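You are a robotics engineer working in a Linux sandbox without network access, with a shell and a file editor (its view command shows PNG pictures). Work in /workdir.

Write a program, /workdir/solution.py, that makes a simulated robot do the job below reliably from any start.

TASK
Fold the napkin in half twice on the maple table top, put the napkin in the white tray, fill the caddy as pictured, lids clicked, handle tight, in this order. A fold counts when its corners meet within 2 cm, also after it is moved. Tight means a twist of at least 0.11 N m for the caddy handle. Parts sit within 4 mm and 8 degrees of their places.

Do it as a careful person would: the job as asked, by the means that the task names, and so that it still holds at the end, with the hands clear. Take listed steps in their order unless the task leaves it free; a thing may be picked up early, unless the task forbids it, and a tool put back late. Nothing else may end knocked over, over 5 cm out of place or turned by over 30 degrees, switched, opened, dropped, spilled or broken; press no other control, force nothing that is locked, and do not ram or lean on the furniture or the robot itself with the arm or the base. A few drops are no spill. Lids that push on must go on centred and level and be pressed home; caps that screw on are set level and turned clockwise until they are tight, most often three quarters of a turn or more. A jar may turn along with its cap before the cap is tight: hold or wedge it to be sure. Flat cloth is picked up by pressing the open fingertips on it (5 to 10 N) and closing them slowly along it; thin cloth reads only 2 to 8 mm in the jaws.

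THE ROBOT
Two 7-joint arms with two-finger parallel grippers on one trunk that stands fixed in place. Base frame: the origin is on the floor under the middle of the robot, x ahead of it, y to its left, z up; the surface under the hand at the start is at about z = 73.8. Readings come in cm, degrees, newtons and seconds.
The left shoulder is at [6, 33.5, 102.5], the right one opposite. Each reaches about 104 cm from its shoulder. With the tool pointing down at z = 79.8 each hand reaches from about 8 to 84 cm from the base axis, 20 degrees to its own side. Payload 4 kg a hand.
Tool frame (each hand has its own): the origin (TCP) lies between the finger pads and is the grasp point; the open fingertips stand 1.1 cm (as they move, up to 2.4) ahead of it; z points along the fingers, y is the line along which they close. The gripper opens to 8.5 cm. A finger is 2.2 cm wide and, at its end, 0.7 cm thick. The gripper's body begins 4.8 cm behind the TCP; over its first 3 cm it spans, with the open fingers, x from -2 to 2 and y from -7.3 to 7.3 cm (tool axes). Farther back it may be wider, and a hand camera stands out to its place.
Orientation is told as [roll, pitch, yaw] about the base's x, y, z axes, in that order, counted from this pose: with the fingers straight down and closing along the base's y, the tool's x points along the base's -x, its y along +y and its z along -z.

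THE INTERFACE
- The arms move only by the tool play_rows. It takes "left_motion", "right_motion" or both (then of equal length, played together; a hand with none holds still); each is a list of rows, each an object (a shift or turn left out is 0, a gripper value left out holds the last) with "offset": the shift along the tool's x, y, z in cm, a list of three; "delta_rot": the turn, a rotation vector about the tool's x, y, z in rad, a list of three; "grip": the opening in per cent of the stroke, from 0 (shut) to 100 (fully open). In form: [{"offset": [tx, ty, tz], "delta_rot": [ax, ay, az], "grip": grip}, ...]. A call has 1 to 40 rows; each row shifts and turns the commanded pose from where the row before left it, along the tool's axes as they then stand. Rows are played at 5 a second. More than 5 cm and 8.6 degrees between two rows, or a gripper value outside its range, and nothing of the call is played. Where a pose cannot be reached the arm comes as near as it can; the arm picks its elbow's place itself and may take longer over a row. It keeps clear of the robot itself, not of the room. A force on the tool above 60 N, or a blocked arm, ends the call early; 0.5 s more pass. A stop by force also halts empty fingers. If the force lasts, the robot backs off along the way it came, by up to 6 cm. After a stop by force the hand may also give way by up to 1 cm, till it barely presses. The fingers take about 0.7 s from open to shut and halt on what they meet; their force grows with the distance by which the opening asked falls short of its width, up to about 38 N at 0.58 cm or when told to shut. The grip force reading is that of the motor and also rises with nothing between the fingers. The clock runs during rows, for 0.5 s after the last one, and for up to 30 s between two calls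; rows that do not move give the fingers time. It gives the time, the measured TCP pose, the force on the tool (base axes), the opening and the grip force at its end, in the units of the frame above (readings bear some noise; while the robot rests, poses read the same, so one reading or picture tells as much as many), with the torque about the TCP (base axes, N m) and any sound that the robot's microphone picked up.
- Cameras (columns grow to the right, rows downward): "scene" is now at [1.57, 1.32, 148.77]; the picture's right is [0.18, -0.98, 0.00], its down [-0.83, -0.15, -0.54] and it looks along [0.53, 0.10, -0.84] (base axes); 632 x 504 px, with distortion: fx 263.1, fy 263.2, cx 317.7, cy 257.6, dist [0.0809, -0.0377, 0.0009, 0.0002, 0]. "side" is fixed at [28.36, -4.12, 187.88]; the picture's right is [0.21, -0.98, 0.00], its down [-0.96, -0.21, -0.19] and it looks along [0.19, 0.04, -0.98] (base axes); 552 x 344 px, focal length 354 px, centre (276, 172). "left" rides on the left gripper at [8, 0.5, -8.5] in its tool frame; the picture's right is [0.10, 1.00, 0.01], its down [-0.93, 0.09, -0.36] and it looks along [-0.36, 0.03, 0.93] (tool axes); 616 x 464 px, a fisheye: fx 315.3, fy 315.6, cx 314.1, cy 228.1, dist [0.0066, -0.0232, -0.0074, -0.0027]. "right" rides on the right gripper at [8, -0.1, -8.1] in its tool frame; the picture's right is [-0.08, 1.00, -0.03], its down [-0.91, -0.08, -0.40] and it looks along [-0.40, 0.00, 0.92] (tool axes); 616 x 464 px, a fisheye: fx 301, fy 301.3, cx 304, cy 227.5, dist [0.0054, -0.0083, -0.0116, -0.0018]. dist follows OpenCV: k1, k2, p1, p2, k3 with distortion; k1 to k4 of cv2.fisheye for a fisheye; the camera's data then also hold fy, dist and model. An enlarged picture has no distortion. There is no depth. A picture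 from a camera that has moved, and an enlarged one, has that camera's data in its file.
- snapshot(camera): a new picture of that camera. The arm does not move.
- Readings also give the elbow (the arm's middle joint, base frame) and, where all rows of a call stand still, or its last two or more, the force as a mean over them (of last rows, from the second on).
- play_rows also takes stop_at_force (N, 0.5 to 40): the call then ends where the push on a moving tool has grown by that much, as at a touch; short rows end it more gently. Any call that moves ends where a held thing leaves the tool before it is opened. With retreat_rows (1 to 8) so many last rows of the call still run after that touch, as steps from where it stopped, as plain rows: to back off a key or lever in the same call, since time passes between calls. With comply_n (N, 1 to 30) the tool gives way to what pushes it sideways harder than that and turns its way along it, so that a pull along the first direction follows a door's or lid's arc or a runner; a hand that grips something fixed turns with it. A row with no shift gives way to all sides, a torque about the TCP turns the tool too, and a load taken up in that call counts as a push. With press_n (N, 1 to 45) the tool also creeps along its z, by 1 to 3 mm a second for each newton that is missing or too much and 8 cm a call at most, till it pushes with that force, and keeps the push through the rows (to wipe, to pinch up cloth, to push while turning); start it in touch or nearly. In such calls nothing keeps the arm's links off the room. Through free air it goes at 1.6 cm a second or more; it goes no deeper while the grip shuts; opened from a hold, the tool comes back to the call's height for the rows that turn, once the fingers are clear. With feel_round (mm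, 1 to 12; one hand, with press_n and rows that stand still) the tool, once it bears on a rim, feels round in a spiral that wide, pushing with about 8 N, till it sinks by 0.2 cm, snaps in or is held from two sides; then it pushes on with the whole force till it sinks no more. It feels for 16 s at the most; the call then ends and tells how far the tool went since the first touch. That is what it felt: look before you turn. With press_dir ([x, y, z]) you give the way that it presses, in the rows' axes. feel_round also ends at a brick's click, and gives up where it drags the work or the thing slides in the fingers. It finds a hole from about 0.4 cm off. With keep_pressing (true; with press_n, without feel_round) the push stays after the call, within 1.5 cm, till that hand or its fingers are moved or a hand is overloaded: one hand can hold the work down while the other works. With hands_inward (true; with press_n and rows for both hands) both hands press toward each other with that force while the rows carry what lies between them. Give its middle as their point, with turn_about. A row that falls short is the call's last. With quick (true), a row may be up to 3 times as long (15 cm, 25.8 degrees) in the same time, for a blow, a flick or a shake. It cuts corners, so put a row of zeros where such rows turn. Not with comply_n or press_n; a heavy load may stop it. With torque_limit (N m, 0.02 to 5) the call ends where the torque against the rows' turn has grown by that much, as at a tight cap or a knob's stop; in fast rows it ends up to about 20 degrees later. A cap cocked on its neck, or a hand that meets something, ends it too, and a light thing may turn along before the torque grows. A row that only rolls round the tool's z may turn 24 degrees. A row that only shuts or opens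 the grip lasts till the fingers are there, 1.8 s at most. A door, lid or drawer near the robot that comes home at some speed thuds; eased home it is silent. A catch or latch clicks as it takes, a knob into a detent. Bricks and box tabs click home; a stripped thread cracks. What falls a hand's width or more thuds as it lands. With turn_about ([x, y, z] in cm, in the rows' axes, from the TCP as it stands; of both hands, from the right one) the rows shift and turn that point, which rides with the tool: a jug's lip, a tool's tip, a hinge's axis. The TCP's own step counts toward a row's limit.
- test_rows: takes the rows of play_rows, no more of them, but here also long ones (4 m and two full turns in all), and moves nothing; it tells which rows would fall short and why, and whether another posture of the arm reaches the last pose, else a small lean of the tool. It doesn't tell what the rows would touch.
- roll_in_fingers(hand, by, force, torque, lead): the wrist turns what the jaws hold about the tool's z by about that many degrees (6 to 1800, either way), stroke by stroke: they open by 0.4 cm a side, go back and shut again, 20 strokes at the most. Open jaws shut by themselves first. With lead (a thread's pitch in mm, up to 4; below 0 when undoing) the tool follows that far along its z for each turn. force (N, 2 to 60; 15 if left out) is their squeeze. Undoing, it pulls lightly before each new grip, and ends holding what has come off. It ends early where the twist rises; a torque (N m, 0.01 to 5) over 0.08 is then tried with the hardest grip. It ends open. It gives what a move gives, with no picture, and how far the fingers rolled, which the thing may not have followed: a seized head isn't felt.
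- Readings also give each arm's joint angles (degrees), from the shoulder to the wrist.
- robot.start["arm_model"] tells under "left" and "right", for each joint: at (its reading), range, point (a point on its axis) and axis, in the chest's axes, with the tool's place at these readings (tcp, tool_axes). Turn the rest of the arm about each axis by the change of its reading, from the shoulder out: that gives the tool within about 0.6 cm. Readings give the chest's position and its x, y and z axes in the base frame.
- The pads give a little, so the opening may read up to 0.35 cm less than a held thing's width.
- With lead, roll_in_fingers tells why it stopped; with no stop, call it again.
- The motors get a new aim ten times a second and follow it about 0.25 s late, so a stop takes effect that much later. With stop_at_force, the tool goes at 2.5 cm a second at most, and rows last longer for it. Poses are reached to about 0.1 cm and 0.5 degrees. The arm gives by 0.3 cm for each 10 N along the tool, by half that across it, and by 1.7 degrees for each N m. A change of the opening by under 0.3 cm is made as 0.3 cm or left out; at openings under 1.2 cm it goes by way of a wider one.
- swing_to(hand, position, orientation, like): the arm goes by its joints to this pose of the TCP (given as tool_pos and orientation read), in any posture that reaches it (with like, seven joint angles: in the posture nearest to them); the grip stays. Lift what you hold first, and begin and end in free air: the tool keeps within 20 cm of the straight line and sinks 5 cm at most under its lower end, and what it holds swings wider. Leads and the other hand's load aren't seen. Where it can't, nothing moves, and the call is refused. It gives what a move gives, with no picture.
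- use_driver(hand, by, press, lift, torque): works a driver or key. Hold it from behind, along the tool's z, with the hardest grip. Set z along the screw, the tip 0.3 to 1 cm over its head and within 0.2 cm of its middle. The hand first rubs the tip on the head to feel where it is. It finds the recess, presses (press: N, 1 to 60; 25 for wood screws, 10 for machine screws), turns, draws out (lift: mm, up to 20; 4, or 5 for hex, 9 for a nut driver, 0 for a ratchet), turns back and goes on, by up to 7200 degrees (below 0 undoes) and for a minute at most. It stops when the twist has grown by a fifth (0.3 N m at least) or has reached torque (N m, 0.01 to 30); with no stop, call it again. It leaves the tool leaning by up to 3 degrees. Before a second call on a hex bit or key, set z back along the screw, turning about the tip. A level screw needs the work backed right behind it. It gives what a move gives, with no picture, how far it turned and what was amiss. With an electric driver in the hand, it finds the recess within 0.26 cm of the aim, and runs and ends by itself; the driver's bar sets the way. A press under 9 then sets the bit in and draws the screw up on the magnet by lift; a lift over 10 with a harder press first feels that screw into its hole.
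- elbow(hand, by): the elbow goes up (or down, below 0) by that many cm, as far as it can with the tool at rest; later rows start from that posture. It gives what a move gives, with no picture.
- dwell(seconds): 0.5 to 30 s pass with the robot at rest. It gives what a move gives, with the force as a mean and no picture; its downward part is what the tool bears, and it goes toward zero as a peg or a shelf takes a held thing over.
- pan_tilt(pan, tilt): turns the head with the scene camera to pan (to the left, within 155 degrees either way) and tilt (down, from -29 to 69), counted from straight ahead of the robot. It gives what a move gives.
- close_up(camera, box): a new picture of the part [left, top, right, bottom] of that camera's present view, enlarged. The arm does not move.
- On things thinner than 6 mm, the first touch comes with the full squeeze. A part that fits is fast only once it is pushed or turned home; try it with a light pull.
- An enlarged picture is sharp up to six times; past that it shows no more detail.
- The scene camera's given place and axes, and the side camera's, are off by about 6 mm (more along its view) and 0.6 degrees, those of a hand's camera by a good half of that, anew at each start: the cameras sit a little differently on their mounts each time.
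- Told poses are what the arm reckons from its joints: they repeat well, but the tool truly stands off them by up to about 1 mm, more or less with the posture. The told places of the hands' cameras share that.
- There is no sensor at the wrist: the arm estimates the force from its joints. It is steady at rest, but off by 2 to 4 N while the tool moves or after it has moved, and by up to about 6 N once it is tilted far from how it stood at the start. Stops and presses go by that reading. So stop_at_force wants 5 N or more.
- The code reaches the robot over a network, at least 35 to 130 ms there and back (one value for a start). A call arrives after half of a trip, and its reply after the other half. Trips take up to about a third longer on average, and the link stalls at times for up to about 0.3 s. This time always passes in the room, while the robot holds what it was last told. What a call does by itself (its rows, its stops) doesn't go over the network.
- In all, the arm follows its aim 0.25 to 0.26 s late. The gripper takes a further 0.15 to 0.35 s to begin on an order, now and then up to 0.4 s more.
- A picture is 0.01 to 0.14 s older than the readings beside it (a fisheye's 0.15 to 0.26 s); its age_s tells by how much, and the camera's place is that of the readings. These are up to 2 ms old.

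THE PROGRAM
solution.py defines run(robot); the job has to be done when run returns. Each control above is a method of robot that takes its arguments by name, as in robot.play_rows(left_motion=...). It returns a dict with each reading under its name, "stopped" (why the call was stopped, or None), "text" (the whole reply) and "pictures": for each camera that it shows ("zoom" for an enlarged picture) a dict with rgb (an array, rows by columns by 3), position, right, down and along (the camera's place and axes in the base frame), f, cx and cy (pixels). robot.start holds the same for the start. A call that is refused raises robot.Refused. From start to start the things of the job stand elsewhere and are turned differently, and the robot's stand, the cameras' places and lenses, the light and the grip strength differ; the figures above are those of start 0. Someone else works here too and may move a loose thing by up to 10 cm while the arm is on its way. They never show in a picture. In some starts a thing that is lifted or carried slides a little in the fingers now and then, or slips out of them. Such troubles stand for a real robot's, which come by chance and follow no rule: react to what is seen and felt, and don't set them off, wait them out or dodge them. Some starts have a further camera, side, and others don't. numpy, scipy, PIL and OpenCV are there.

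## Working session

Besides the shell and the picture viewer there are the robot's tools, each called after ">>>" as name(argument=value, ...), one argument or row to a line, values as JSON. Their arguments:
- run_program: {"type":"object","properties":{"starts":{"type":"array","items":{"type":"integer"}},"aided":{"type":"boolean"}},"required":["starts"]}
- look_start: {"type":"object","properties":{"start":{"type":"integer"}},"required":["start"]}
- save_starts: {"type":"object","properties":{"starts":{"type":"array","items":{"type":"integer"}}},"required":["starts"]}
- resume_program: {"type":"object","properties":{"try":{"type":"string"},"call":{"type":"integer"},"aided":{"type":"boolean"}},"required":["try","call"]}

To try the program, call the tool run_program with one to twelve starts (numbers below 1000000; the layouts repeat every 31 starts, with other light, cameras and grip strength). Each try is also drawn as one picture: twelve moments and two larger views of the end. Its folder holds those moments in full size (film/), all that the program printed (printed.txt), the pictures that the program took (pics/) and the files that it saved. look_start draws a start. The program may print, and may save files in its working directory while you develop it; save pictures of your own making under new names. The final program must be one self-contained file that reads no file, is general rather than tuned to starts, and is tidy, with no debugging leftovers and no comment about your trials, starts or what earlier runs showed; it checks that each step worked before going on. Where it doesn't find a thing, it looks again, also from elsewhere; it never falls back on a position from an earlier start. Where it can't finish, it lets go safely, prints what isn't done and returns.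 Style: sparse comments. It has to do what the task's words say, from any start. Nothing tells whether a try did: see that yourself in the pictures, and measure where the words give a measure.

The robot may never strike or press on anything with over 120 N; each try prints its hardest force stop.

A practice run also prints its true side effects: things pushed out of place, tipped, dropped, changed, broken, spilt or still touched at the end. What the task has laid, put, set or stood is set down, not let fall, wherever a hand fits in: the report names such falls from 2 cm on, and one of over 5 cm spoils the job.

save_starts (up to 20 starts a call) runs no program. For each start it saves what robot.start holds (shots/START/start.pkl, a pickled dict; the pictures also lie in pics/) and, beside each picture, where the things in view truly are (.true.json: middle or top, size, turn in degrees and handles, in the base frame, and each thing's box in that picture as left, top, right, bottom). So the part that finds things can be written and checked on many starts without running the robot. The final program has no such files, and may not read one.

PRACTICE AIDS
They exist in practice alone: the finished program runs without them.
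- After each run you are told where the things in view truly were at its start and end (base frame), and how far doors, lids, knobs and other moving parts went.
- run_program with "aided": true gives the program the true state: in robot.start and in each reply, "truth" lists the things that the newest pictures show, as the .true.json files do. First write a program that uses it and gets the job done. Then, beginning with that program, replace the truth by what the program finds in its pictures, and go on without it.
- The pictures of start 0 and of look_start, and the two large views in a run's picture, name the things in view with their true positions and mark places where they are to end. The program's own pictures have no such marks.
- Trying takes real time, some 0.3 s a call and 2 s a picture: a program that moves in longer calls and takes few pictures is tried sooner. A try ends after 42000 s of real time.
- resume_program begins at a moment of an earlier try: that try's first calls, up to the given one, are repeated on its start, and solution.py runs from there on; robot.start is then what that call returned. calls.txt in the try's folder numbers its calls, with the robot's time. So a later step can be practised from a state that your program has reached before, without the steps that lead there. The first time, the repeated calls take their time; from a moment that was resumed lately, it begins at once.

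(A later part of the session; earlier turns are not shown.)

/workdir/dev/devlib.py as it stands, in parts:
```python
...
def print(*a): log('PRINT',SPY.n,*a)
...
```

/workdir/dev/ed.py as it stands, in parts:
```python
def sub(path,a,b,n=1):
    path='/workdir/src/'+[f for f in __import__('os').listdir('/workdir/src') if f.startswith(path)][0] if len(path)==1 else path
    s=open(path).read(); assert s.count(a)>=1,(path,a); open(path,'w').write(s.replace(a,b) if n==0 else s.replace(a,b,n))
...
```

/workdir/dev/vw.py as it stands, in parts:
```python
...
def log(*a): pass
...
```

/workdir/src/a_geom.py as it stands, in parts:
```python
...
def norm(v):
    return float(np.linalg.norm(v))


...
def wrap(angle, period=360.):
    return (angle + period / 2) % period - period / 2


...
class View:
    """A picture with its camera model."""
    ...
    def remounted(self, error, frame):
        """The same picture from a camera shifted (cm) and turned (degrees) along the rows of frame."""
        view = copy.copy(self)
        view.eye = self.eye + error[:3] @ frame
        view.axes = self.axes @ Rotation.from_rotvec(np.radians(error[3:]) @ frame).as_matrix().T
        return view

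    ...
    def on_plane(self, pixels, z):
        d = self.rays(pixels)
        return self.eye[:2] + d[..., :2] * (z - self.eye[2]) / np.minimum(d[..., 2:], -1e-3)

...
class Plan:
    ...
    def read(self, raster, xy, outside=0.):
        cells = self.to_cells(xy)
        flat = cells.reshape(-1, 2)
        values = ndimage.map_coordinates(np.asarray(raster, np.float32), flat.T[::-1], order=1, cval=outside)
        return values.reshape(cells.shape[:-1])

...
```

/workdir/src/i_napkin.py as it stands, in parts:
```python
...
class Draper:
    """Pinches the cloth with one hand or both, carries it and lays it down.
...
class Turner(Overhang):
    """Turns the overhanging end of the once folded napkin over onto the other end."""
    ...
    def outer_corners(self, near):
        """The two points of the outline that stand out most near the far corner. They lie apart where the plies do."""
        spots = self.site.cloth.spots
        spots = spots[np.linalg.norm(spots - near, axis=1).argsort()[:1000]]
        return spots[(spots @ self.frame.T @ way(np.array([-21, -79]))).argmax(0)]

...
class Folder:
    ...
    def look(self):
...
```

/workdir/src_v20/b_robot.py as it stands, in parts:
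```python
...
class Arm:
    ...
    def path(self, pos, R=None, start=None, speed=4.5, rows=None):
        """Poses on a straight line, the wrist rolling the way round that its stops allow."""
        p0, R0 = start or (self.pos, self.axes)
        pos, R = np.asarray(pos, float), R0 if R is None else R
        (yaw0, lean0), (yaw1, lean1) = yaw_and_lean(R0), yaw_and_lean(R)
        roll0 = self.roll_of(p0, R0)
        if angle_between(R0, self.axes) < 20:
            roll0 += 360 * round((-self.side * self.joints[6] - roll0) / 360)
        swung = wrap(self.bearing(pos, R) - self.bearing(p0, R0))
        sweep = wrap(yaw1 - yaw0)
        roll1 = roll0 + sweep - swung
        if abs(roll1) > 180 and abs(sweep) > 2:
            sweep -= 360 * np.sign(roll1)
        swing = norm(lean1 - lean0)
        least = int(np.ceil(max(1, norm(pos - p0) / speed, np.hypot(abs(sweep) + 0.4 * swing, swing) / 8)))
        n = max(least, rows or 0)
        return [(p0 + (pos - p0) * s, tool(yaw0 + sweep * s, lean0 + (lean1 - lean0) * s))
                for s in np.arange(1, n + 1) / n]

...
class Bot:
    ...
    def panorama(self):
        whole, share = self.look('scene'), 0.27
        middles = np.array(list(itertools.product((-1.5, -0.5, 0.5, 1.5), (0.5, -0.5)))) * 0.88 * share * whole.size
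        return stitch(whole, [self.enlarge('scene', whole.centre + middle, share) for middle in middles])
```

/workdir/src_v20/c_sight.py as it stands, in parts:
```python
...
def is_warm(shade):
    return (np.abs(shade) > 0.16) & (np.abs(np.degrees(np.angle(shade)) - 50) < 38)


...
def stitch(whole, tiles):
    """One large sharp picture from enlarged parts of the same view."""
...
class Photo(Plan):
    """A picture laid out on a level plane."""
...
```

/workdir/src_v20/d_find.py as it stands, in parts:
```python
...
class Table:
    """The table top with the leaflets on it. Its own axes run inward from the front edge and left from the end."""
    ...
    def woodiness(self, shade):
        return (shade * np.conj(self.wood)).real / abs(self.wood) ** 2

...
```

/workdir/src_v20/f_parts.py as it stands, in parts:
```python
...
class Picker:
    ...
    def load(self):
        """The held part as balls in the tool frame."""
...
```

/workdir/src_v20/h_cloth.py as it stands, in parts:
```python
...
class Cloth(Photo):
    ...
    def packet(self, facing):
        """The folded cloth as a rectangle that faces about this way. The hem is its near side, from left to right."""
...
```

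View /workdir/pics/m.png

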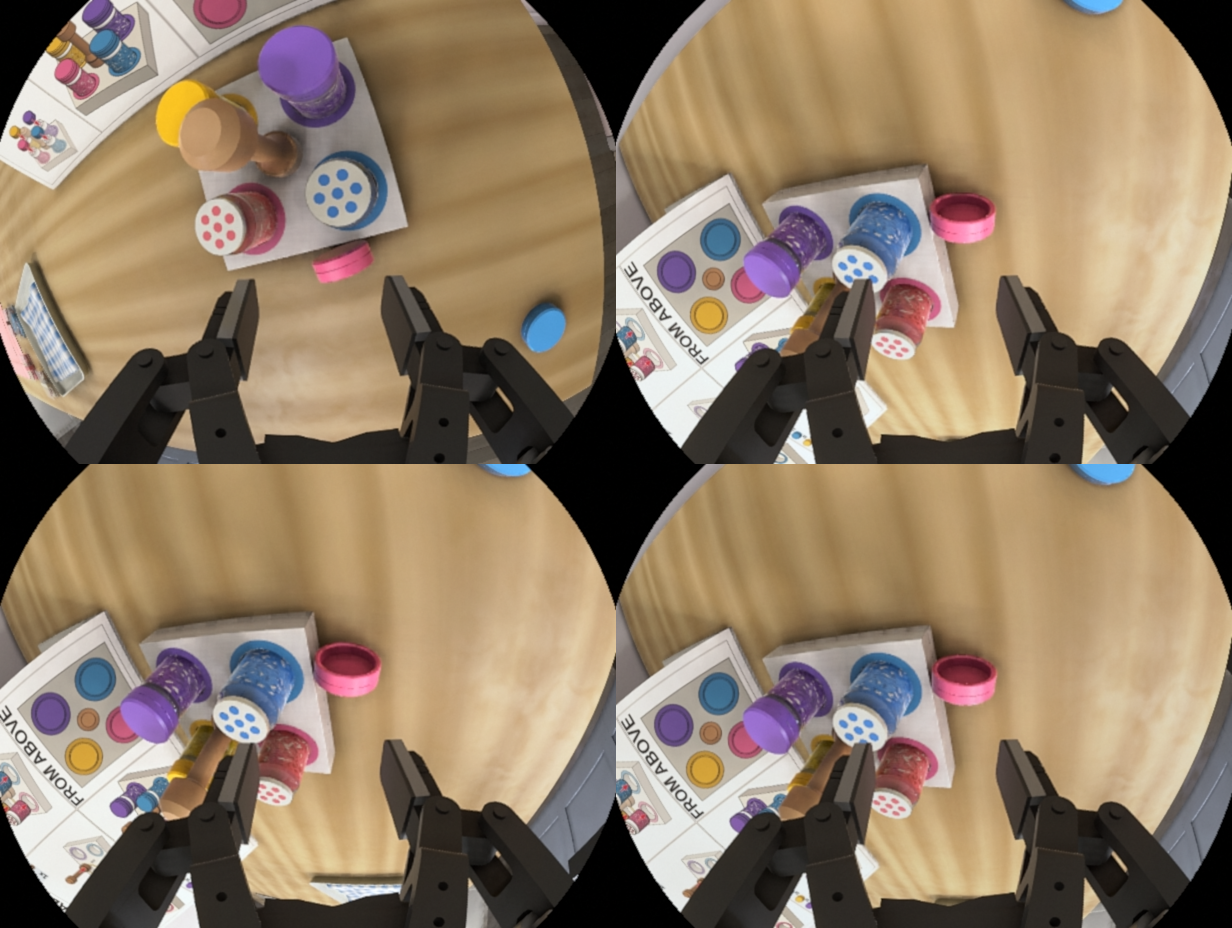

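```bash
cd /workdir && grep -n "class Table" src/*.py; sed -n '/^class Table/,/^def [a-z]/p' src/d_find.py | head -90; ls runs/154_start201/pics | head -30 | tr '\n' ' '; sed -n '/^def stitch/,/^def [a-r]/p' src/c_sight.py | head -30; sed -n '/^class Photo/,/^class [A-O]/p' src/c_sight.py | head -50
```

```text
src/d_find.py:192:class Table:
class Table:
    """The table top with the leaflets on it. Its own axes run inward from the front edge and left from the end."""

    def __init__(self, view, z):
        self.z = z
        photo = Photo(view, view.on_plane(view.centre, z), 90, z, 0.4)
        warm = (photo.rgb.max(2) > 70) & is_warm(photo.tint)
        self.wood = np.median(photo.tint[warm].real) + 1j * np.median(photo.tint[warm].imag)
        wooden = (self.woodiness(photo.tint) > 0.55) & (photo.rgb.max(2) > 0.45 * np.median(photo.rgb[warm].max(1)))
        labels, count = ndimage.label(cv2.morphologyEx(wooden.astype(np.uint8), cv2.MORPH_OPEN, photo.disc(1.2)))
        top = labels == 1 + np.argmax(ndimage.sum(wooden, labels, np.arange(count) + 1))
        self._find_edges(view, photo.xy[top & ~ndimage.binary_erosion(top)])
        self._find_boards(photo, wooden)

    def woodiness(self, shade):
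        return (shade * np.conj(self.wood)).real / abs(self.wood) ** 2

    def _find_edges(self, view, border):
        def support(yaw):
            depths = border @ way(yaw)
            counts, bins = np.histogram(depths, np.arange(5, np.median(depths), 0.8))
            return counts.max(), yaw, bins[counts.argmax()] + 0.4

        _, yaw, depth = max(support(yaw) for yaw in heading(view.axes[2]) + np.arange(-35, 35, 0.25))
        line = border[np.abs(border @ way(yaw) - depth) < 0.8]
        self.yaw = yaw - np.degrees(np.polyfit(line @ way(yaw + 90), line @ way(yaw), 1)[0])
        self.inward, self.leftward = way(self.yaw), way(self.yaw + 90)
        underside = view.on_plane(view.project(at(line.mean(0), self.z)), self.z - TABLE_THICKNESS)
        depths, sides = (border - underside) @ self.inward, border @ self.leftward
        ends = [sides[np.abs(depths - d) < 1].min() for d in range(4, 40, 2) if np.any(np.abs(depths - d) < 1)]
        self.corner = (underside @ self.inward) * self.inward + np.median(ends) * self.leftward

    def _find_boards(self, photo, wooden):
        paper = (np.abs(photo.tint) < 0.15) & (photo.rgb.min(2) > 50)
        along = 1j * np.arange(-BOARD_HALF, BOARD_HALF, 0.4)
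        ends = np.r_[along[:8], along[-8:]]
        yaws = self.yaw + np.arange(-40, 41, 2)
        scores = []
        for spin in np.exp(1j * np.radians(yaws)):
            behind = photo.gather(paper, np.add.outer(np.r_[along, ends, ends], [0.4, 1.2, 2.]) * spin)
            before = photo.gather(wooden, np.add.outer(along, [-0.6, -1.4]) * spin)
            beside = photo.gather(wooden, (ends * 1.17 + 1) * spin)
            scores.append(behind * (0.7 * before + 0.3 * beside))
        depth = self.local(photo.xy)[..., 0]
        score = np.max(scores, 0) * (depth > 25) * (depth < TABLE_DEPTH - 8)
        self.boards = [(xy, yaws[np.argmax(scores, 0)[cell]]) for xy, cell, _ in photo.peaks(score, 0.55, 2, 35)]

    def local(self, xy):
        return (np.asarray(xy)[..., :2] - self.corner) @ np.array([self.inward, self.leftward]).T

    def spot(self, depth, side):
        return self.corner + depth * self.inward + side * self.leftward

    def in_view(self, view, xy, z, overhang=1.):
        """Which places lie over the table and are not hidden by a leaflet."""
        depth, side = np.moveaxis(self.local(xy), -1, 0)
        seen = (depth > -overhang) & (depth < TABLE_DEPTH) & (side > -1.5)
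        for foot, yaw in self.boards:
            normal = at(way(yaw), -BOARD_SLOPE)
            behind = (xy - foot) @ normal[:2] + (z - self.z) * normal[2]
            share = behind / (behind - (view.eye - at(foot, self.z)) @ normal + 1e-9)
            across = (xy + (view.eye[:2] - xy) * share[..., None] - foot) @ way(yaw + 90)
            height = z + (view.eye[2] - z) * share - self.z
            seen &= ~((share > 0) & (share < 1) & (np.abs(across) < BOARD_HALF) & (height < BOARD_HEIGHT))
        return seen
000_left.json 000_left.png 000_right.json 000_right.png 000_scene.json 000_scene.png 000_side.json 000_side.png 004_scene.json 004_scene.png 005_zoom.json 005_zoom.png 006_zoom.json 006_zoom.png 007_zoom.json 007_zoom.png 008_zoom.json 008_zoom.png 009_zoom.json 009_zoom.png 010_zoom.json 010_zoom.png 011_zoom.json 011_zoom.png 012_zoom.json 012_zoom.png 020_right.json 020_right.png 023_right.json 023_right.png def stitch(whole, tiles):
    """One large sharp picture from enlarged parts of the same view."""
    def matrix(view):
        return np.array([[view.focal[0], 0, view.centre[0]], [0, view.focal[1], view.centre[1]], [0, 0, 1]]) @ view.axes

    wide = copy.copy(whole)
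    wide.model = wide.dist = None
    wide.focal, wide.centre, wide.size = whole.focal * 4, whole.centre * 4, whole.size * 4
    wide.rgb = np.zeros((wide.size[1], wide.size[0], 3), np.uint8)
    grid = np.stack(np.meshgrid(*[np.linspace(0.03, 0.97, 40)] * 2), -1)
    for tile in tiles:
        points = tile.eye + 100 * tile.rays(grid * tile.size)
        wanted, given = whole.sample(points).mean(-1), tile.sample(points).mean(-1) + 0.5
        gain = 0.9 * np.median((wanted / given)[given >= np.median(given)])
        cv2.warpPerspective(cv2.convertScaleAbs(tile.rgb, alpha=gain), matrix(wide) @ np.linalg.inv(matrix(tile)),
                            tuple(wide.size.tolist()), dst=wide.rgb, borderMode=cv2.BORDER_TRANSPARENT)
    return wide


class Outline:
    """Edge points of a level figure with their outward normals, both as complex numbers."""

    def __init__(self, points, normals):
        self.points, self.normals = points, normals

    def __add__(self, other):
        return Outline(np.r_[self.points, other.points], np.r_[self.normals, other.normals])

    def placed(self, xy=(0., 0.), yaw=0., grow=0.):
        spin = np.exp(1j * np.radians(yaw))
class Photo(Plan):
    """A picture laid out on a level plane."""

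    def __init__(self, view, middle, half, z, cell=0.08, floor=0.3):
        super().__init__(middle, half, cell)
        self.rgb = view.sample(self.points(z))
        soft = cv2.GaussianBlur(self.rgb.astype(np.float32), (0, 0), 0.9)
        self.tint = tint(soft) - view.white
        logs = np.log(soft + 25)
        gx, gy = (cv2.Scharr(logs, cv2.CV_32F, *order) / (32 * cell) for order in ((1, 0), (0, 1)))
        power = (gx * gx + gy * gy).sum(2)
        self.busy = power / (power + floor ** 2)
        self.edges = ((gx + 1j * gy) ** 2).sum(2) / (power + floor ** 2)

    def match(self, outline):
        """How well the outline, centred on each cell, runs along edges: 1 at best."""
        return sum(self.gather(part(self.edges), outline.points, part(outline.normals ** 2))
                   for part in (np.real, np.imag))

    def gather(self, raster, offsets, weights=1.):
        """The raster's weighted mean at these offsets from each cell."""
        cells = np.round(np.ravel(offsets) / self.cell)
        n = int(max(np.abs(cells.real).max(), np.abs(cells.imag).max()))
        kernel = np.zeros((2 * n + 1, 2 * n + 1), np.float32)
        np.add.at(kernel, (cells.imag.astype(int) + n, cells.real.astype(int) + n), weights / len(cells))
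        return cv2.filter2D(raster.astype(np.float32), -1, kernel, borderType=cv2.BORDER_CONSTANT)

    def mean(self, raster, radius):
        kernel = self.disc(radius).astype(np.float32)
        return cv2.filter2D(raster.astype(np.float32), -1, kernel / kernel.sum())

    def peaks(self, score, least, count, apart=2.):
        score, found = score.astype(np.float32), []
        while len(found) < count:
            _, best, _, cell = cv2.minMaxLoc(score)
            if best < least:
                break
            found.append((self.to_xy(cell), cell[::-1], best))
            cv2.circle(score, cell, int(apart / self.cell), -9, -1)
        return found
```

```bash
cd /workdir && cat > dev/e1.py <<'E'
# table edge error in all runs
import glob,pickle,re,numpy as np,sys
for d in sorted(glob.glob('runs/1*_start*')):
    if int(d[5:8].strip('_s'))<int(sys.argv[1]): continue
    try:
        t=pickle.load(open(d+'/state_0.pkl','rb'))['table']; k=int(d.split('start')[1]); s=pickle.load(open(f'dev/starts/{k}.pkl','rb'))
        T=[x for x in s['truth'] if x['name']=='maple table top'][0]
    except Exception as e: continue
    v=np.array(T['top'][:2])-t['corner']
    print('%s:%.1f,%.1f,%.1f'%(d[5:].replace('_start','/'),v@t['inward'],v@t['leftward'],t['yaw']-T['yaw']-90),end='  ')
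print(T)
E
python3 dev/e1.py 139
```

```text
139/0:34.3,83.9,0.1  139/1:34.5,83.5,-0.1  139/13:34.4,83.8,-0.3  139/15:34.4,83.6,-0.3  139/17:34.5,83.4,-0.3  139/18:34.6,83.7,-0.3  139/22:34.3,83.7,-0.5  139/25:34.5,83.6,0.3  139/3:34.3,83.8,0.1  139/30:34.9,83.9,0.6  139/5:34.5,83.7,-0.4  139/6:34.5,83.6,0.0  141/0:34.4,83.8,0.2  141/12:34.3,83.9,0.2  141/15:34.4,83.6,-0.3  141/18:34.6,83.6,-0.4  141/19:34.3,83.7,0.0  141/22:34.5,83.7,-0.3  141/23:34.2,83.7,-0.3  141/25:34.5,83.6,0.3  141/26:34.4,82.0,0.4  141/30:34.6,84.0,0.4  141/5:34.4,83.7,-0.5  141/8:34.4,83.7,-0.4  148/125:34.6,83.7,-0.1  148/126:34.3,83.8,-0.5  148/128:34.4,83.6,-0.1  148/129:34.5,83.7,-0.5  148/131:34.5,83.8,-0.2  148/134:34.4,83.9,-0.5  148/135:34.7,84.0,-0.5  148/136:34.7,83.9,0.5  148/138:34.5,83.7,0.1  148/146:34.4,83.7,-0.4  148/153:34.9,83.7,0.2  151/155:34.7,83.8,0.3  151/158:34.2,83.7,0.1  151/161:34.8,83.6,0.3  151/163:34.5,83.6,-0.2  151/164:34.3,83.7,-0.3  151/168:34.5,84.0,-0.5  151/170:34.6,83.7,-0.3  151/171:34.7,83.6,0.2  151/172:34.4,83.6,-0.5  151/174:34.1,83.8,-0.1  151/177:34.8,83.7,-0.1  151/185:34.6,83.8,0.3  154/189:34.6,83.8,0.2  154/201:30.9,83.6,-0.6  154/204:34.8,83.7,-0.3  154/205:34.8,83.6,0.5  154/206:34.8,83.5,0.3  154/207:34.2,83.8,-0.4  154/209:34.2,83.7,-0.3  154/210:34.6,83.6,-0.3  154/211:34.3,83.5,0.2  154/212:34.6,82.8,0.4  154/213:34.4,83.9,-0.5  154/214:34.5,83.7,0.4  {'name': 'maple table top', 'top': [79.0, 38.5, 73.7], 'size': [166.1, 67.5], 'yaw': -89.0}
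```

```bash
cd /workdir && cat dev/vw.py | head -30; cat > dev/e2.py <<'E'
import sys,json,glob,pickle
src=''.join(open(f).read() for f in sorted(glob.glob('src/*.py'))); exec('\n'.join(l for l in src.split('\n') if not l.endswith('# DEV')))
def pic(p):
    d=json.load(open(p[:-4]+'.json')); d['rgb']=cv2.imread(p)[:,:,::-1]; return View(d)
def pano(run):
    fs=sorted(glob.glob(f'{run}/pics/0[01]?_zoom.png'))[:8]; w=sorted(glob.glob(f'{run}/pics/00[1-9]_scene.png'))[0]
    v=stitch(pic(w),[pic(f) for f in fs]); st=pickle.load(open(run+'/state_0.pkl','rb'))
    v=v.remounted(st['errors']['scene'],v.axes); v.white=st['whites']['scene']; return v,st['table']['z']
if __name__=='__main__':
    v,z=pano('runs/'+sys.argv[1]); t=Table(v,z); print(t.corner,t.yaw,t.wood)
    photo = Photo(v, v.on_plane(v.centre, z), 90, z, 0.4)
    warm = (photo.rgb.max(2) > 70) & is_warm(photo.tint)
    wooden = (t.woodiness(photo.tint) > 0.55) & (photo.rgb.max(2) > 0.45 * np.median(photo.rgb[warm].max(1)))
    a=photo.rgb.copy(); b=a.copy(); b[wooden]=(0,255,0)
    cv2.imwrite('pics/m.png',cv2.resize(np.vstack([a[:,150:400].transpose(1,0,2)[::-1,::-1],b[:,150:400].transpose(1,0,2)[::-1,::-1]])[:,:,::-1],None,fx=2,fy=2))
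E
python3 dev/e2.py 154_start201
```

```text
# offline: load(run,tag) -> site with .cloth, truth
import pickle,glob,types
src=''.join(open(f).read() for f in sorted(glob.glob('/workdir/src/*.py')))
exec(compile(src,'src','exec'))
np.set_printoptions(precision=2,suppress=True,linewidth=200)
def log(*a): pass
def snapshot(*a): pass
class Fake:
    Refused=KeyError
    def __init__(s,k): s.start=pickle.load(open(f'/workdir/dev/starts/{k}.pkl','rb'))
def load(run,tag):
    k=int(run.split('start')[1]); bot=Bot(Fake(k)); site=Site(bot); b=bot
    d=pickle.load(open(f'/workdir/runs/{run}/state_{tag}.pkl','rb'))
    b.errors,b.whites,b.wood=d['errors'],d['whites'],d['wood']; site.table=Table.__new__(Table); site.table.__dict__.update(d['table'])
    site.caddy,site.tray=Sighting(*d['caddy']),Sighting(*d['tray']); site.parts={n:Sighting(*p) for n,p in d['parts'].items()}
    site.fitted,site.ahead,site.arm,site.heap=d['fitted'],d['ahead'],getattr(b,d['arm']),d['heap']
    v,truth=pickle.load(open(f'/workdir/runs/{run}/view_{tag}.pkl','rb')); v['rgb']=cv2.imdecode(v['rgb'],1)
    view=View.__new__(View); view.__dict__.update(v)
    site.cloth=Cloth(site,view,site.table.spot(17,48),36)
    return site,truth
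[ 26.84805844 -39.71075386] 2.4289905027864616 (0.16200376+0.33211255j)
```

View /workdir/pics/m.png

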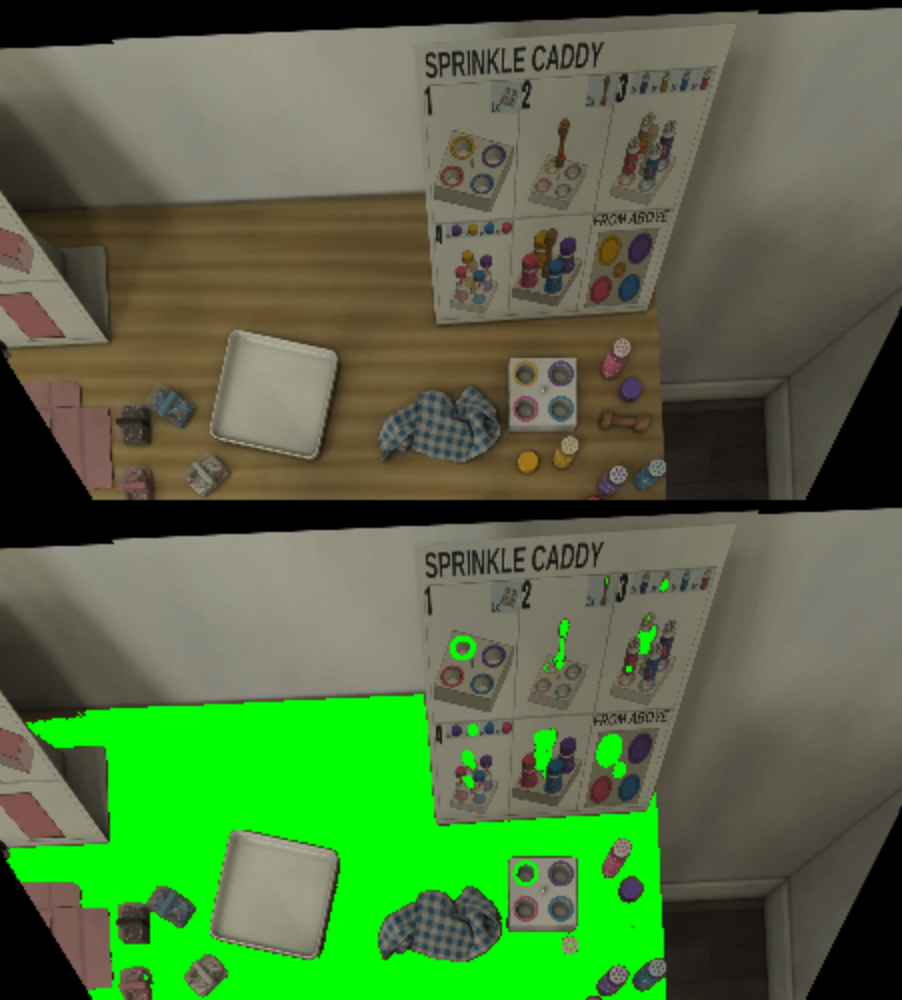

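```bash
cd /workdir && sed -i 's/150:400/90:190/g' dev/e2.py && sed -i 's/fx=2,fy=2/fx=2.6,fy=4/' dev/e2.py && python3 dev/e2.py 154_start201; grep -n "TABLE_THICKNESS" src/*.py | head -3
```

```text
[ 26.84805844 -39.71075386] 2.4289905027864616 (0.16200376+0.33211255j)
src/d_find.py:188:TABLE_DEPTH, TABLE_THICKNESS = 67., 2.5
src/d_find.py:219:        underside = view.on_plane(view.project(at(line.mean(0), self.z)), self.z - TABLE_THICKNESS)
```

View /workdir/pics/m.png

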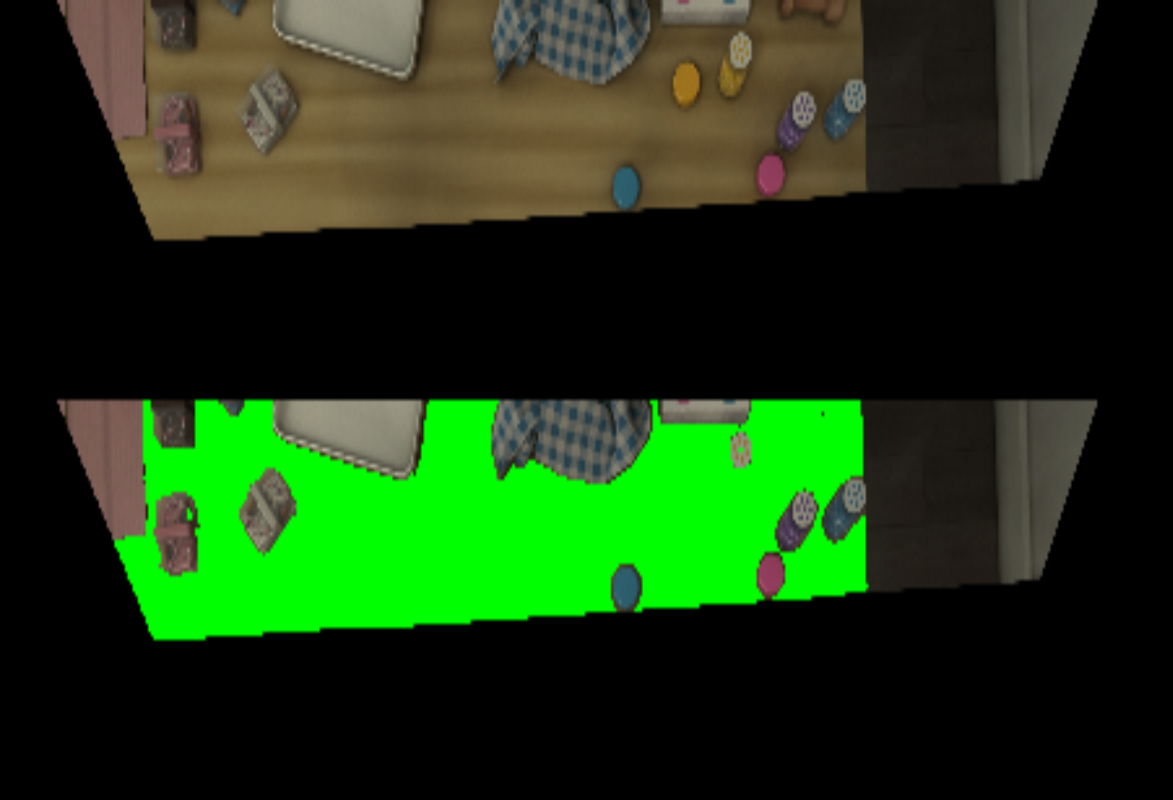

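```bash
cd /workdir && python3 - <<'E'
import glob,pickle,numpy as np
R=[]
for f in glob.glob('dev/starts/*.pkl')+glob.glob('shots/*/start.pkl'):
    s=pickle.load(open(f,'rb')); p=s['pictures']['scene']; R.append((round(p['f']/p['rgb'].shape[0],3),round(p['f']),p['rgb'].shape[:2],np.round(p['position']).tolist(),f.split('/')[-2 if 'shots' in f else -1]))
R.sort(); print(len(R))
for r in R[:4]+R[len(R)//2:len(R)//2+1]+R[-12:]: print(r)
print([r for r in R if r[-1]=='201.pkl'])
print(sorted(set(r[2] for r in R))[::8])
E
python3 -c "
import json
for n in (4,5,6):
    import glob
    f=glob.glob('/workdir/runs/154_start201/pics/%03d_*.json'%n)[0]; print(json.load(open(f)))"; grep '^  #' runs/154_start201/log.txt | head -8 | cut -c1-150
```

```text
111
(0.465, 234, (504, 632), [2.0, -1.0, 149.0], '1')
(0.465, 234, (504, 632), [2.0, -1.0, 149.0], '1.pkl')
(0.465, 234, (504, 632), [3.0, -1.0, 150.0], '108.pkl')
(0.468, 236, (504, 632), [2.0, 0.0, 149.0], '20')
(0.558, 281, (504, 632), [2.0, -1.0, 149.0], '17.pkl')
(0.644, 325, (504, 632), [2.0, -2.0, 150.0], '26')
(0.644, 325, (504, 632), [2.0, -2.0, 150.0], '26.pkl')
(0.648, 326, (504, 632), [1.0, 6.0, 151.0], '177.pkl')
(0.648, 327, (504, 632), [2.0, 0.0, 149.0], '201.pkl')
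(0.654, 329, (504, 632), [3.0, -1.0, 150.0], '28')
(0.654, 329, (504, 632), [3.0, -1.0, 150.0], '28.pkl')
(0.658, 331, (504, 632), [2.0, -0.0, 150.0], '6')
(0.658, 331, (504, 632), [2.0, -0.0, 150.0], '6.pkl')
(0.662, 334, (504, 632), [3.0, 0.0, 150.0], '214.pkl')
(0.67, 338, (504, 632), [2.0, -0.0, 150.0], '2')
(0.67, 338, (504, 632), [2.0, -0.0, 150.0], '2.pkl')
(0.672, 339, (504, 632), [2.0, 0.0, 149.0], '207.pkl')
[(0.648, 327, (504, 632), [2.0, 0.0, 149.0], '201.pkl')]
[(504, 632)]
{'position': [2.16, 0.36, 149.34], 'right': [0.0464, -0.9989, 0.0], 'down': [-0.7969, -0.0371, -0.6029], 'along': [0.6023, 0.028, -0.7978], 'f': 326.8, 'cx': 313.5, 'cy': 245.1, 'fy': 327.2, 'dist': [0.0667, -0.0344, -0.0004, -0.0017, 0], 'model': 'radial', 'age_s': 0.017}
{'position': [2.16, 0.36, 149.34], 'right': [0.0464, -0.9989, 0.0], 'down': [-0.7969, -0.0371, -0.6029], 'along': [0.6023, 0.028, -0.7978], 'f': 1227.2, 'cx': 1138.6, 'cy': 33.6, 'age_s': 0.034}
{'position': [2.16, 0.36, 149.34], 'right': [0.0464, -0.9989, 0.0], 'down': [-0.7969, -0.0371, -0.6029], 'along': [0.6023, 0.028, -0.7978], 'f': 1236.9, 'cx': 1145.1, 'cy': 474.6, 'age_s': 0.018}
  #1 play_rows  r4.3 t6.4 L [31.92, 56.4, 107.07] [-0.2, -0.1, -137.9] F[-1.3, -2.3, -0.7] g8.53 j[-52, 6, -10, 96, 1, 78, -1] R [34.09, -53.9, 106.95
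  #2 pan_tilt {'pan': 2.7, 'tilt': 53} r1.0 t7.5  
  #3 snapshot {'camera': 'scene'} r0.9 t  
  #4 close_up {'camera': 'scene', 'box': [2, 236, 173, 373]} r0.7 t  
  #5 close_up {'camera': 'scene', 'box': [2, 117, 173, 253]} r0.8 t  
  #6 close_up {'camera': 'scene', 'box': [153, 236, 323, 373]} r0.6 t  
  #7 close_up {'camera': 'scene', 'box': [153, 117, 323, 253]} r0.6 t  
  #8 close_up {'camera': 'scene', 'box': [303, 236, 473, 373]} r0.6 t  
```

```bash
cd /workdir && python3 - <<'E'
exec(open('dev/ed.py').read())
sub('b',"""        whole, share = self.look('scene'), 0.27
""","""        whole = self.look('scene')
        share = max(0.27, whole.focal[1] / whole.size[1] / 2)
""")
sub('e',"tilt=53","tilt=56")
sub('b',"360 * round((-self.side * self.joints[6] - roll0) / 360)","360 * int((-self.side * self.joints[6] - roll0) / 270)")
E
cat src/h_cloth.py; cat dev/z2.py; cat > dev/g1.py <<'E'
exec(open('dev/vw.py').read())
import sys,re
for d in sorted(glob.glob('runs/1*_start*')):
    if int(d[5:8].strip('_s'))<int(sys.argv[1]): continue
    L=[l for l in open(d+'/log.txt').read().split('\n') if not l.startswith('  #')]
    for i,l in enumerate(L):
        if l=='pull' and any(x.startswith('seen') for x in L[i:i+8]):
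            n=int(L[i+1].split()[1]); run=d[5:]
            s0,_=load(run,n-1); strip=s0.cloth.packet(s0.table.yaw); side=1 if wrap(strip.yaw-s0.table.yaw)>0 else -1
            corner,target=strip.hem[::side]; out=[]
            for k in (n,n+1):
                site,T=load(run,k); t=Turner(Draper(site),site.bot.arms[side<0],corner,strip.yaw)
                near=target+t.DRIFT@t.frame; c=np.array(T['own_corners']); c=c[np.linalg.norm(c[:,:2]-near,axis=1)<6]
                f=lambda P:' '.join('%.1f,%.1f'%tuple(t.frame@(p[:2]-near))+(',%.1f'%(p[2]-site.table.z) if len(p)>2 else '') for p in P)
                out.append('seen '+f(t.outer_corners(near))+' true '+f(c))
            print(run,n,side,' || '.join(out),[x for x in L[i:i+8] if x.startswith('seen')][0][-3:])
E
python3 dev/g1.py 154
```

```text
NAPKIN, CHECK, HEM = 32., 1.165, 0.855

Corner = collections.namedtuple('Corner', 'xy yaw score plain')
Packet = collections.namedtuple('Packet', 'hem yaw length depth area flatness')
Border = collections.namedtuple('Border', 'xy yaw plainness')


def standard(values):
    values = values - values.mean(-1, keepdims=True)
    return values / (np.linalg.norm(values, axis=-1, keepdims=True) + 1e-9)


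def checkedness(blue, window):
    """How well the samples in a window show stripes along both of its axes, from 0 to about 1."""
    waves = [np.abs(standard(blue) @ np.exp(1j * np.pi * part(window) / CHECK)) for part in (np.real, np.imag)]
    return 2 * np.min(waves, 0) / np.sqrt(len(window))


class Cloth(Photo):
    """The checked napkin as a picture shows it."""

    def __init__(self, site, view, middle, half):
        self.table = table = site.table
        self.eye = view.eye
        self.view = view  # DEV
        super().__init__(view, middle, half, site.level(0.2), 0.15)
        self.blue = -self.tint.real - self.tint.imag
        open_top = table.in_view(view, self.xy, table.z, 5) & ~self.covered(view, table.z, site.posts(['napkin', 'tray']))
        open_top &= self.rgb.max(2) > 25
        checks = open_top & (self.blue > 0.2) & (hue_gap(self.tint, 'blue') < 35)
        checks = self.reshaped(self.reshaped(checks, cv2.MORPH_OPEN, 0.15), cv2.MORPH_CLOSE, 1.1)
        near = ndimage.distance_transform_edt(~self.largest(checks)) * self.cell
        bare = ~self.covered(view, table.z, site.posts(['napkin'])) & ~site.in_tray(self.xy, 0.)
        bare &= (table.local(self.xy)[..., 0] > -0.3) | (self.rgb.max(2) > 0.75 * np.median(self.rgb.max(2)[near < 1]))
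        pale = table.woodiness(self.tint) < 0.5
        self.mask = self.largest(self.reshaped(open_top & pale & (near <= 1.9 * bare), cv2.MORPH_OPEN, 0.3))
        self.spots = self.xy[self.mask]
        self.area = len(self.spots) * self.cell ** 2

    def reshaped(self, mask, operation, radius):
        return cv2.morphologyEx(mask.astype(np.uint8), operation, self.disc(radius)) > 0

    @staticmethod
    def largest(mask):
        labels, count = ndimage.label(mask)
        return labels == 1 + np.argmax(np.bincount(labels.ravel(), minlength=2)[1:])

    def covered(self, view, z, posts):
        """The cells that these posts hide."""
        mask = np.zeros((self.n, self.n), np.uint8)
        for *xy, radius, top in posts:
            ends = self.to_cells([xy, view.eye[:2] + (xy - view.eye[:2]) * (view.eye[2] - z) / (view.eye[2] - z - top)])
            cv2.line(mask, *np.round(ends).astype(int).tolist(), 1, int(2 * radius / self.cell) + 2)
        return mask > 0

    def pick(self, raster, places):
        cells = (places - complex(*self.origin)) / self.cell + (0.5 + 0.5j)
        return raster[cells.imag.astype(int).clip(0, self.n - 1), cells.real.astype(int).clip(0, self.n - 1)]

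    def likely_corners(self):
        """Places that look like the napkin's own corners. Their edges run along yaw and yaw + 90 degrees."""
        steps = HEM + (np.arange(-2, 9) + 0.5) * CHECK / 3
        patch = np.add.outer(steps, 1j * steps).ravel()
        patch = patch[np.abs(patch) < 4.3]
        around = np.r_[steps - 0.5j, 1j * steps - 0.5]
        first, second = ((-1) ** ((part(patch) - HEM) // CHECK) for part in (np.real, np.imag))
        patterns = standard(np.array([first + second, first - second]))
        share = self.mean(self.mask, 2.5)
        rim = self.reshaped(self.mask, cv2.MORPH_DILATE, 0.7) & (share > 0.14) & (share < 0.33)
        places, yaws = self.xy[rim] @ [1, 1j], np.arange(0, 360, 4)
        scores = np.zeros((self.n, self.n))
        kinds = np.zeros((self.n, self.n), int)
        trials = []
        for spin in np.exp(1j * np.radians(yaws)):
            inner, outer = (np.add.outer(places, offsets * spin) for offsets in (patch, around))
            shape = self.pick(self.mask, inner).mean(1) ** 2 * (1 - self.pick(self.mask, outer).mean(1))
            trials += list(np.abs(patterns @ standard(self.pick(self.blue, inner)).T) * shape)
        scores[rim], kinds[rim] = np.max(trials, 0), np.argmax(trials, 0)
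        return [Corner(xy, yaws[kinds[cell] // 2], score, kinds[cell] % 2 == 0)
                for xy, cell, score in self.peaks(scores, 0.55, 6, 3.) if self.table.local(xy)[0] > -2.5]

    @property
    def corners(self):
        """The corners that lie flat and free."""
        return [corner for corner in self.likely_corners if corner.score > 0.7]

    def near_corners(self):
        """The two corners of a whole hem that lies stretched out nearest to the robot, or none."""
        def is_hem(a, b):
            length, course = norm(a.xy - b.xy), heading(b.xy - a.xy)
            askew = max(abs(wrap(course - a.yaw)), abs(wrap(course + 90 - b.yaw)))
            if NAPKIN - 0.9 < length < NAPKIN + 1.5 and askew < 12:
                return a.score + b.score > 1.35
            return a.plain != b.plain and 22 < length < NAPKIN + 1.5 and askew < 30 and min(a.score, b.score) > 0.7

        pairs = [pair for pair in itertools.permutations(self.likely_corners, 2) if is_hem(*pair)]
        return min(pairs, key=lambda pair: self.table.local(pair[0].xy + pair[1].xy)[0], default=())

    def footprint(self):
        """The spots that are cloth even if the heap stands up and hides the table behind it."""
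        sight = self.spots - self.eye[:2]
        return self.spots[self.read(self.mask, self.spots + 2.2 * sight / (self.eye[2] - self.table.z)) > 0.5]

    def border(self):
        """Points a centimetre apart, anticlockwise round the cloth, and how plainly each lies on a flat, straight hem."""
        line = max(cv2.findContours(self.mask.astype(np.uint8), cv2.RETR_EXTERNAL, cv2.CHAIN_APPROX_NONE)[0], key=len)
        line = ndimage.gaussian_filter1d(self.to_xy(line[::-1, 0]), 2, axis=0, mode='wrap') @ [1, 1j]
        walked = np.cumsum(np.abs(line - np.roll(line, 1)))
        line = np.interp(np.arange(1, walked[-1]), walked, line)
        chords = np.roll(line, -3) - np.roll(line, 3)
        window = np.add.outer(np.arange(-7.5, 8), 1j * np.arange(1, 9)).ravel() * CHECK / 4
        blue = self.pick(self.blue, line[:, None] + np.outer(chords / np.abs(chords), window))
        plainness = checkedness(blue, window) * np.interp(np.abs(chords), [5.5, 5.85], [0, 1])
        return Border(np.c_[line.real, line.imag], np.degrees(np.angle(chords)), plainness)

    def inner_spots(self):
        depth = ndimage.distance_transform_edt(self.mask) * self.cell
        return self.xy[depth >= min(6., 0.9 * depth.max())]

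    def packet(self, facing):
        """The folded cloth as a rectangle that faces about this way. The hem is its near side, from left to right."""
        yaw = facing + wrap(cv2.minAreaRect(self.spots.astype(np.float32))[2] - facing, 90)
        ahead, aside = (self.spots @ way(yaw + np.array([0, 90]))).T
        hem = []
        for side in (1, -1):
            near = ahead[side * aside > (side * aside).max() - 4].min()
            hem.append(spun((near, side * (side * aside[ahead < near + 4]).max()), yaw))
        depths = [np.ptp(ahead[np.abs(aside - middle) < 1]) for middle in np.percentile(aside, [15, 30, 50, 70, 85])]
        return Packet(np.array(hem), heading(hem[0] - hem[1]) - 90, norm(hem[0] - hem[1]), np.median(depths), self.area,
                      max(self.regularity(self.spots.mean(0), yaw + tweak) for tweak in range(-8, 9, 2)))

    def regularity(self, middle, yaw):
        """How evenly the checks run on round about a place."""
        window = np.add.outer(np.arange(-15, 15), 1j * np.arange(-15, 15)).ravel() * CHECK / 3
        return checkedness(self.pick(self.blue, complex(*middle) + window * complex(*way(yaw))), window)

    def posts(self):
        """The heap as upright cylinders, highest in its middle."""
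        depth = (ndimage.distance_transform_edt(self.mask) * self.cell)[::8, ::8]
        keep = (depth > 0.5) & ((depth < 2) | (np.indices(depth.shape) % 2 == 0).all(0))
        return [(*xy, min(d, 2.), min(1 + d, 4.5)) for xy, d in zip(self.xy[::8, ::8][keep], depth[keep])]
# z2.py r run:tag ... : views centred on the cloth
import sys
exec(open('dev/vw.py').read())
ims=[]; r=sys.argv[1]
for a in sys.argv[2:]:
    run,tag=a.split(':'); site,tr=load(run,int(tag)); v=site.cloth.view; tb=site.table
    p=at(site.cloth.spots.mean(0),tb.z); c=v.project(p); k=norm(v.project(p+at(tb.leftward,0))-c)*float(r)
    M=np.array([[190/k,0,190-c[0]*190/k],[0,190/k,165-c[1]*190/k]]); im=cv2.warpAffine(v.rgb,M,(380,330),flags=cv2.INTER_CUBIC)
    for i,q in enumerate(tr['own_corners'] if tr else []):
        x=(M@np.r_[v.project(q),1]).astype(int); cv2.circle(im,tuple(x.tolist()),2,(255,0,0),-1)
    ims.append(im); print(a,[(tb.local(q.xy).round(1).tolist(),round(q.score,2)) for q in site.cloth.corners])
while len(ims)%4 and len(ims)>4: ims.append(ims[0]*0)
cv2.imwrite('pics/m.png',np.vstack([np.hstack(ims[i:i+4]) for i in range(0,len(ims),4)])[:,:,::-1])
154_start189 14 -1 seen 0.0,0.0 -0.2,-0.3 true -0.3,-0.2,0.0 -0.1,-0.3,0.2 || seen 0.9,0.3 0.3,-0.3 true 0.3,0.0,1.4 0.4,-0.2,0.0 0.5,-0.3,0.1 1.0,-0.0,0.1 1.3
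154_start204 19 -1 seen 0.2,-0.2 -0.3,-0.6 true 0.0,-0.4,0.3 0.1,-0.3,0.4 || seen 1.8,0.7 0.4,-0.8 true 0.3,-0.4,0.9 0.6,-0.6,0.3 0.6,-0.6,0.5 0.8,-0.5,0.7 2.5
154_start205 31 1 seen -0.2,-0.2 -0.9,-0.5 true -0.4,-0.3,0.2 -0.2,-0.1,0.3 || seen 0.9,0.2 0.5,-0.6 true -0.1,-0.5,0.1 0.0,-0.5,0.2 0.5,-0.5,0.2 -0.2,-0.7,0.6 1.6
154_start206 21 1 seen 0.3,0.4 0.1,0.1 true 0.4,0.2,-0.0 0.0,0.9,0.1 || seen 2.4,0.4 2.1,0.0 true 0.5,0.1,-0.0 0.1,0.6,0.1 2.3,-0.2,-0.0 0.8,0.1,0.8 2.2
154_start206 41 1 seen 0.2,0.3 0.0,0.0 true 0.1,0.1,0.8 0.3,0.0,-0.0 || seen 1.3,-0.4 1.1,-0.7 true 1.1,-1.0,0.4 0.2,-0.2,0.3 0.4,-0.2,-0.0 0.7,-0.3,1.0 1.5
154_start206 54 1 seen 0.5,0.4 0.3,0.1 true 0.5,0.1,-0.0 0.3,0.6,0.2 || seen 0.5,0.4 0.3,0.1 true 0.5,0.1,-0.0 0.3,0.6,0.2 0.4
154_start207 12 -1 seen 0.1,0.3 -0.3,-0.1 true 0.1,-0.4,0.3 0.0,-0.0,0.3 || seen 1.3,2.2 0.3,-0.1 true 0.3,-0.3,0.3 0.2,-0.4,0.4 0.4,-0.5,0.1 0.3,-0.1,0.2 2.7
154_start207 24 -1 seen -0.0,0.2 -0.2,-0.1 true -0.1,-0.4,0.3 -0.1,-0.4,0.0 || seen 0.7,-0.0 0.4,-0.6 true -0.1,-1.0,0.7 0.4,-1.0,0.2 0.3,-0.5,0.2 0.1,-0.4,0.0 1.1
154_start209 25 1 seen 0.4,1.5 -0.9,-0.4 true -0.5,-0.5,0.0 0.4,1.0,0.5 || seen 0.8,1.2 -0.6,-0.5 true -0.6,0.2,0.4 -0.3,0.1,0.4 -0.3,-0.5,0.0 0.8,0.8,0.3 2.3
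154_start209 40 1 seen 0.1,-0.0 -0.4,-0.4 true 0.0,0.2,0.4 0.1,-0.3,0.1 || seen 0.6,0.5 0.0,-0.5 true -0.5,-0.3,0.5 0.5,0.0,0.5 0.4,-0.5,0.2 -0.5,-0.6,0.8 0.8
154_start210 34 1 seen 0.3,-0.0 -0.1,-0.4 true 0.2,-0.4,0.2 0.3,-0.2,0.3 || seen 0.4,-0.2 0.1,-0.6 true 0.4,-0.5,0.2 -0.7,-0.1,1.8 -0.3,-0.6,0.8 0.6,-0.3,0.3 0.9
154_start211 12 -1 seen 0.1,0.1 -0.4,-0.3 true -0.1,-0.3,0.3 0.1,-0.4,0.1 || seen 1.4,-0.2 1.0,-0.8 true 0.3,-0.4,0.2 1.1,-0.9,0.1 0.3,-1.3,1.2 0.5,-0.4,0.1 1.5
154_start212 12 1 seen -0.0,-0.2 -0.2,-0.5 true -0.2,-0.3,0.4 0.3,-0.2,-0.0 || seen 0.7,-0.3 0.4,-0.7 true 0.7,-0.5,0.2 0.2,-0.3,0.1 0.6,-0.4,-0.0 -0.2,-0.6,0.3 0.9
154_start213 27 1 seen -0.1,-0.0 -0.3,-0.3 true 0.1,-0.4,0.0 0.1,-0.2,0.2 || seen 1.0,0.2 0.6,-0.6 true 0.1,-0.5,1.0 0.3,-0.4,0.0 0.4,-0.2,0.1 0.7,-0.7,0.2 1.5
154_start214 16 -1 seen -0.2,-0.2 -0.4,-0.4 true -0.4,-0.1,0.1 -0.0,-0.4,0.0 || seen 0.4,-0.1 0.3,-0.4 true 0.3,-0.1,0.1 0.4,-0.5,0.1 0.5,0.2,0.4 0.5,-0.5,0.0 0.8
154_start214 30 -1 seen -0.2,-0.4 -0.7,-0.8 true -0.2,-0.6,0.0 -0.4,-0.0,0.1 || seen 0.3,0.1 -0.3,-1.0 true -0.1,-0.8,0.0 -0.3,-0.5,0.2 -0.3,-1.3,0.4 -0.9,-1.2,0.5 1.2
```

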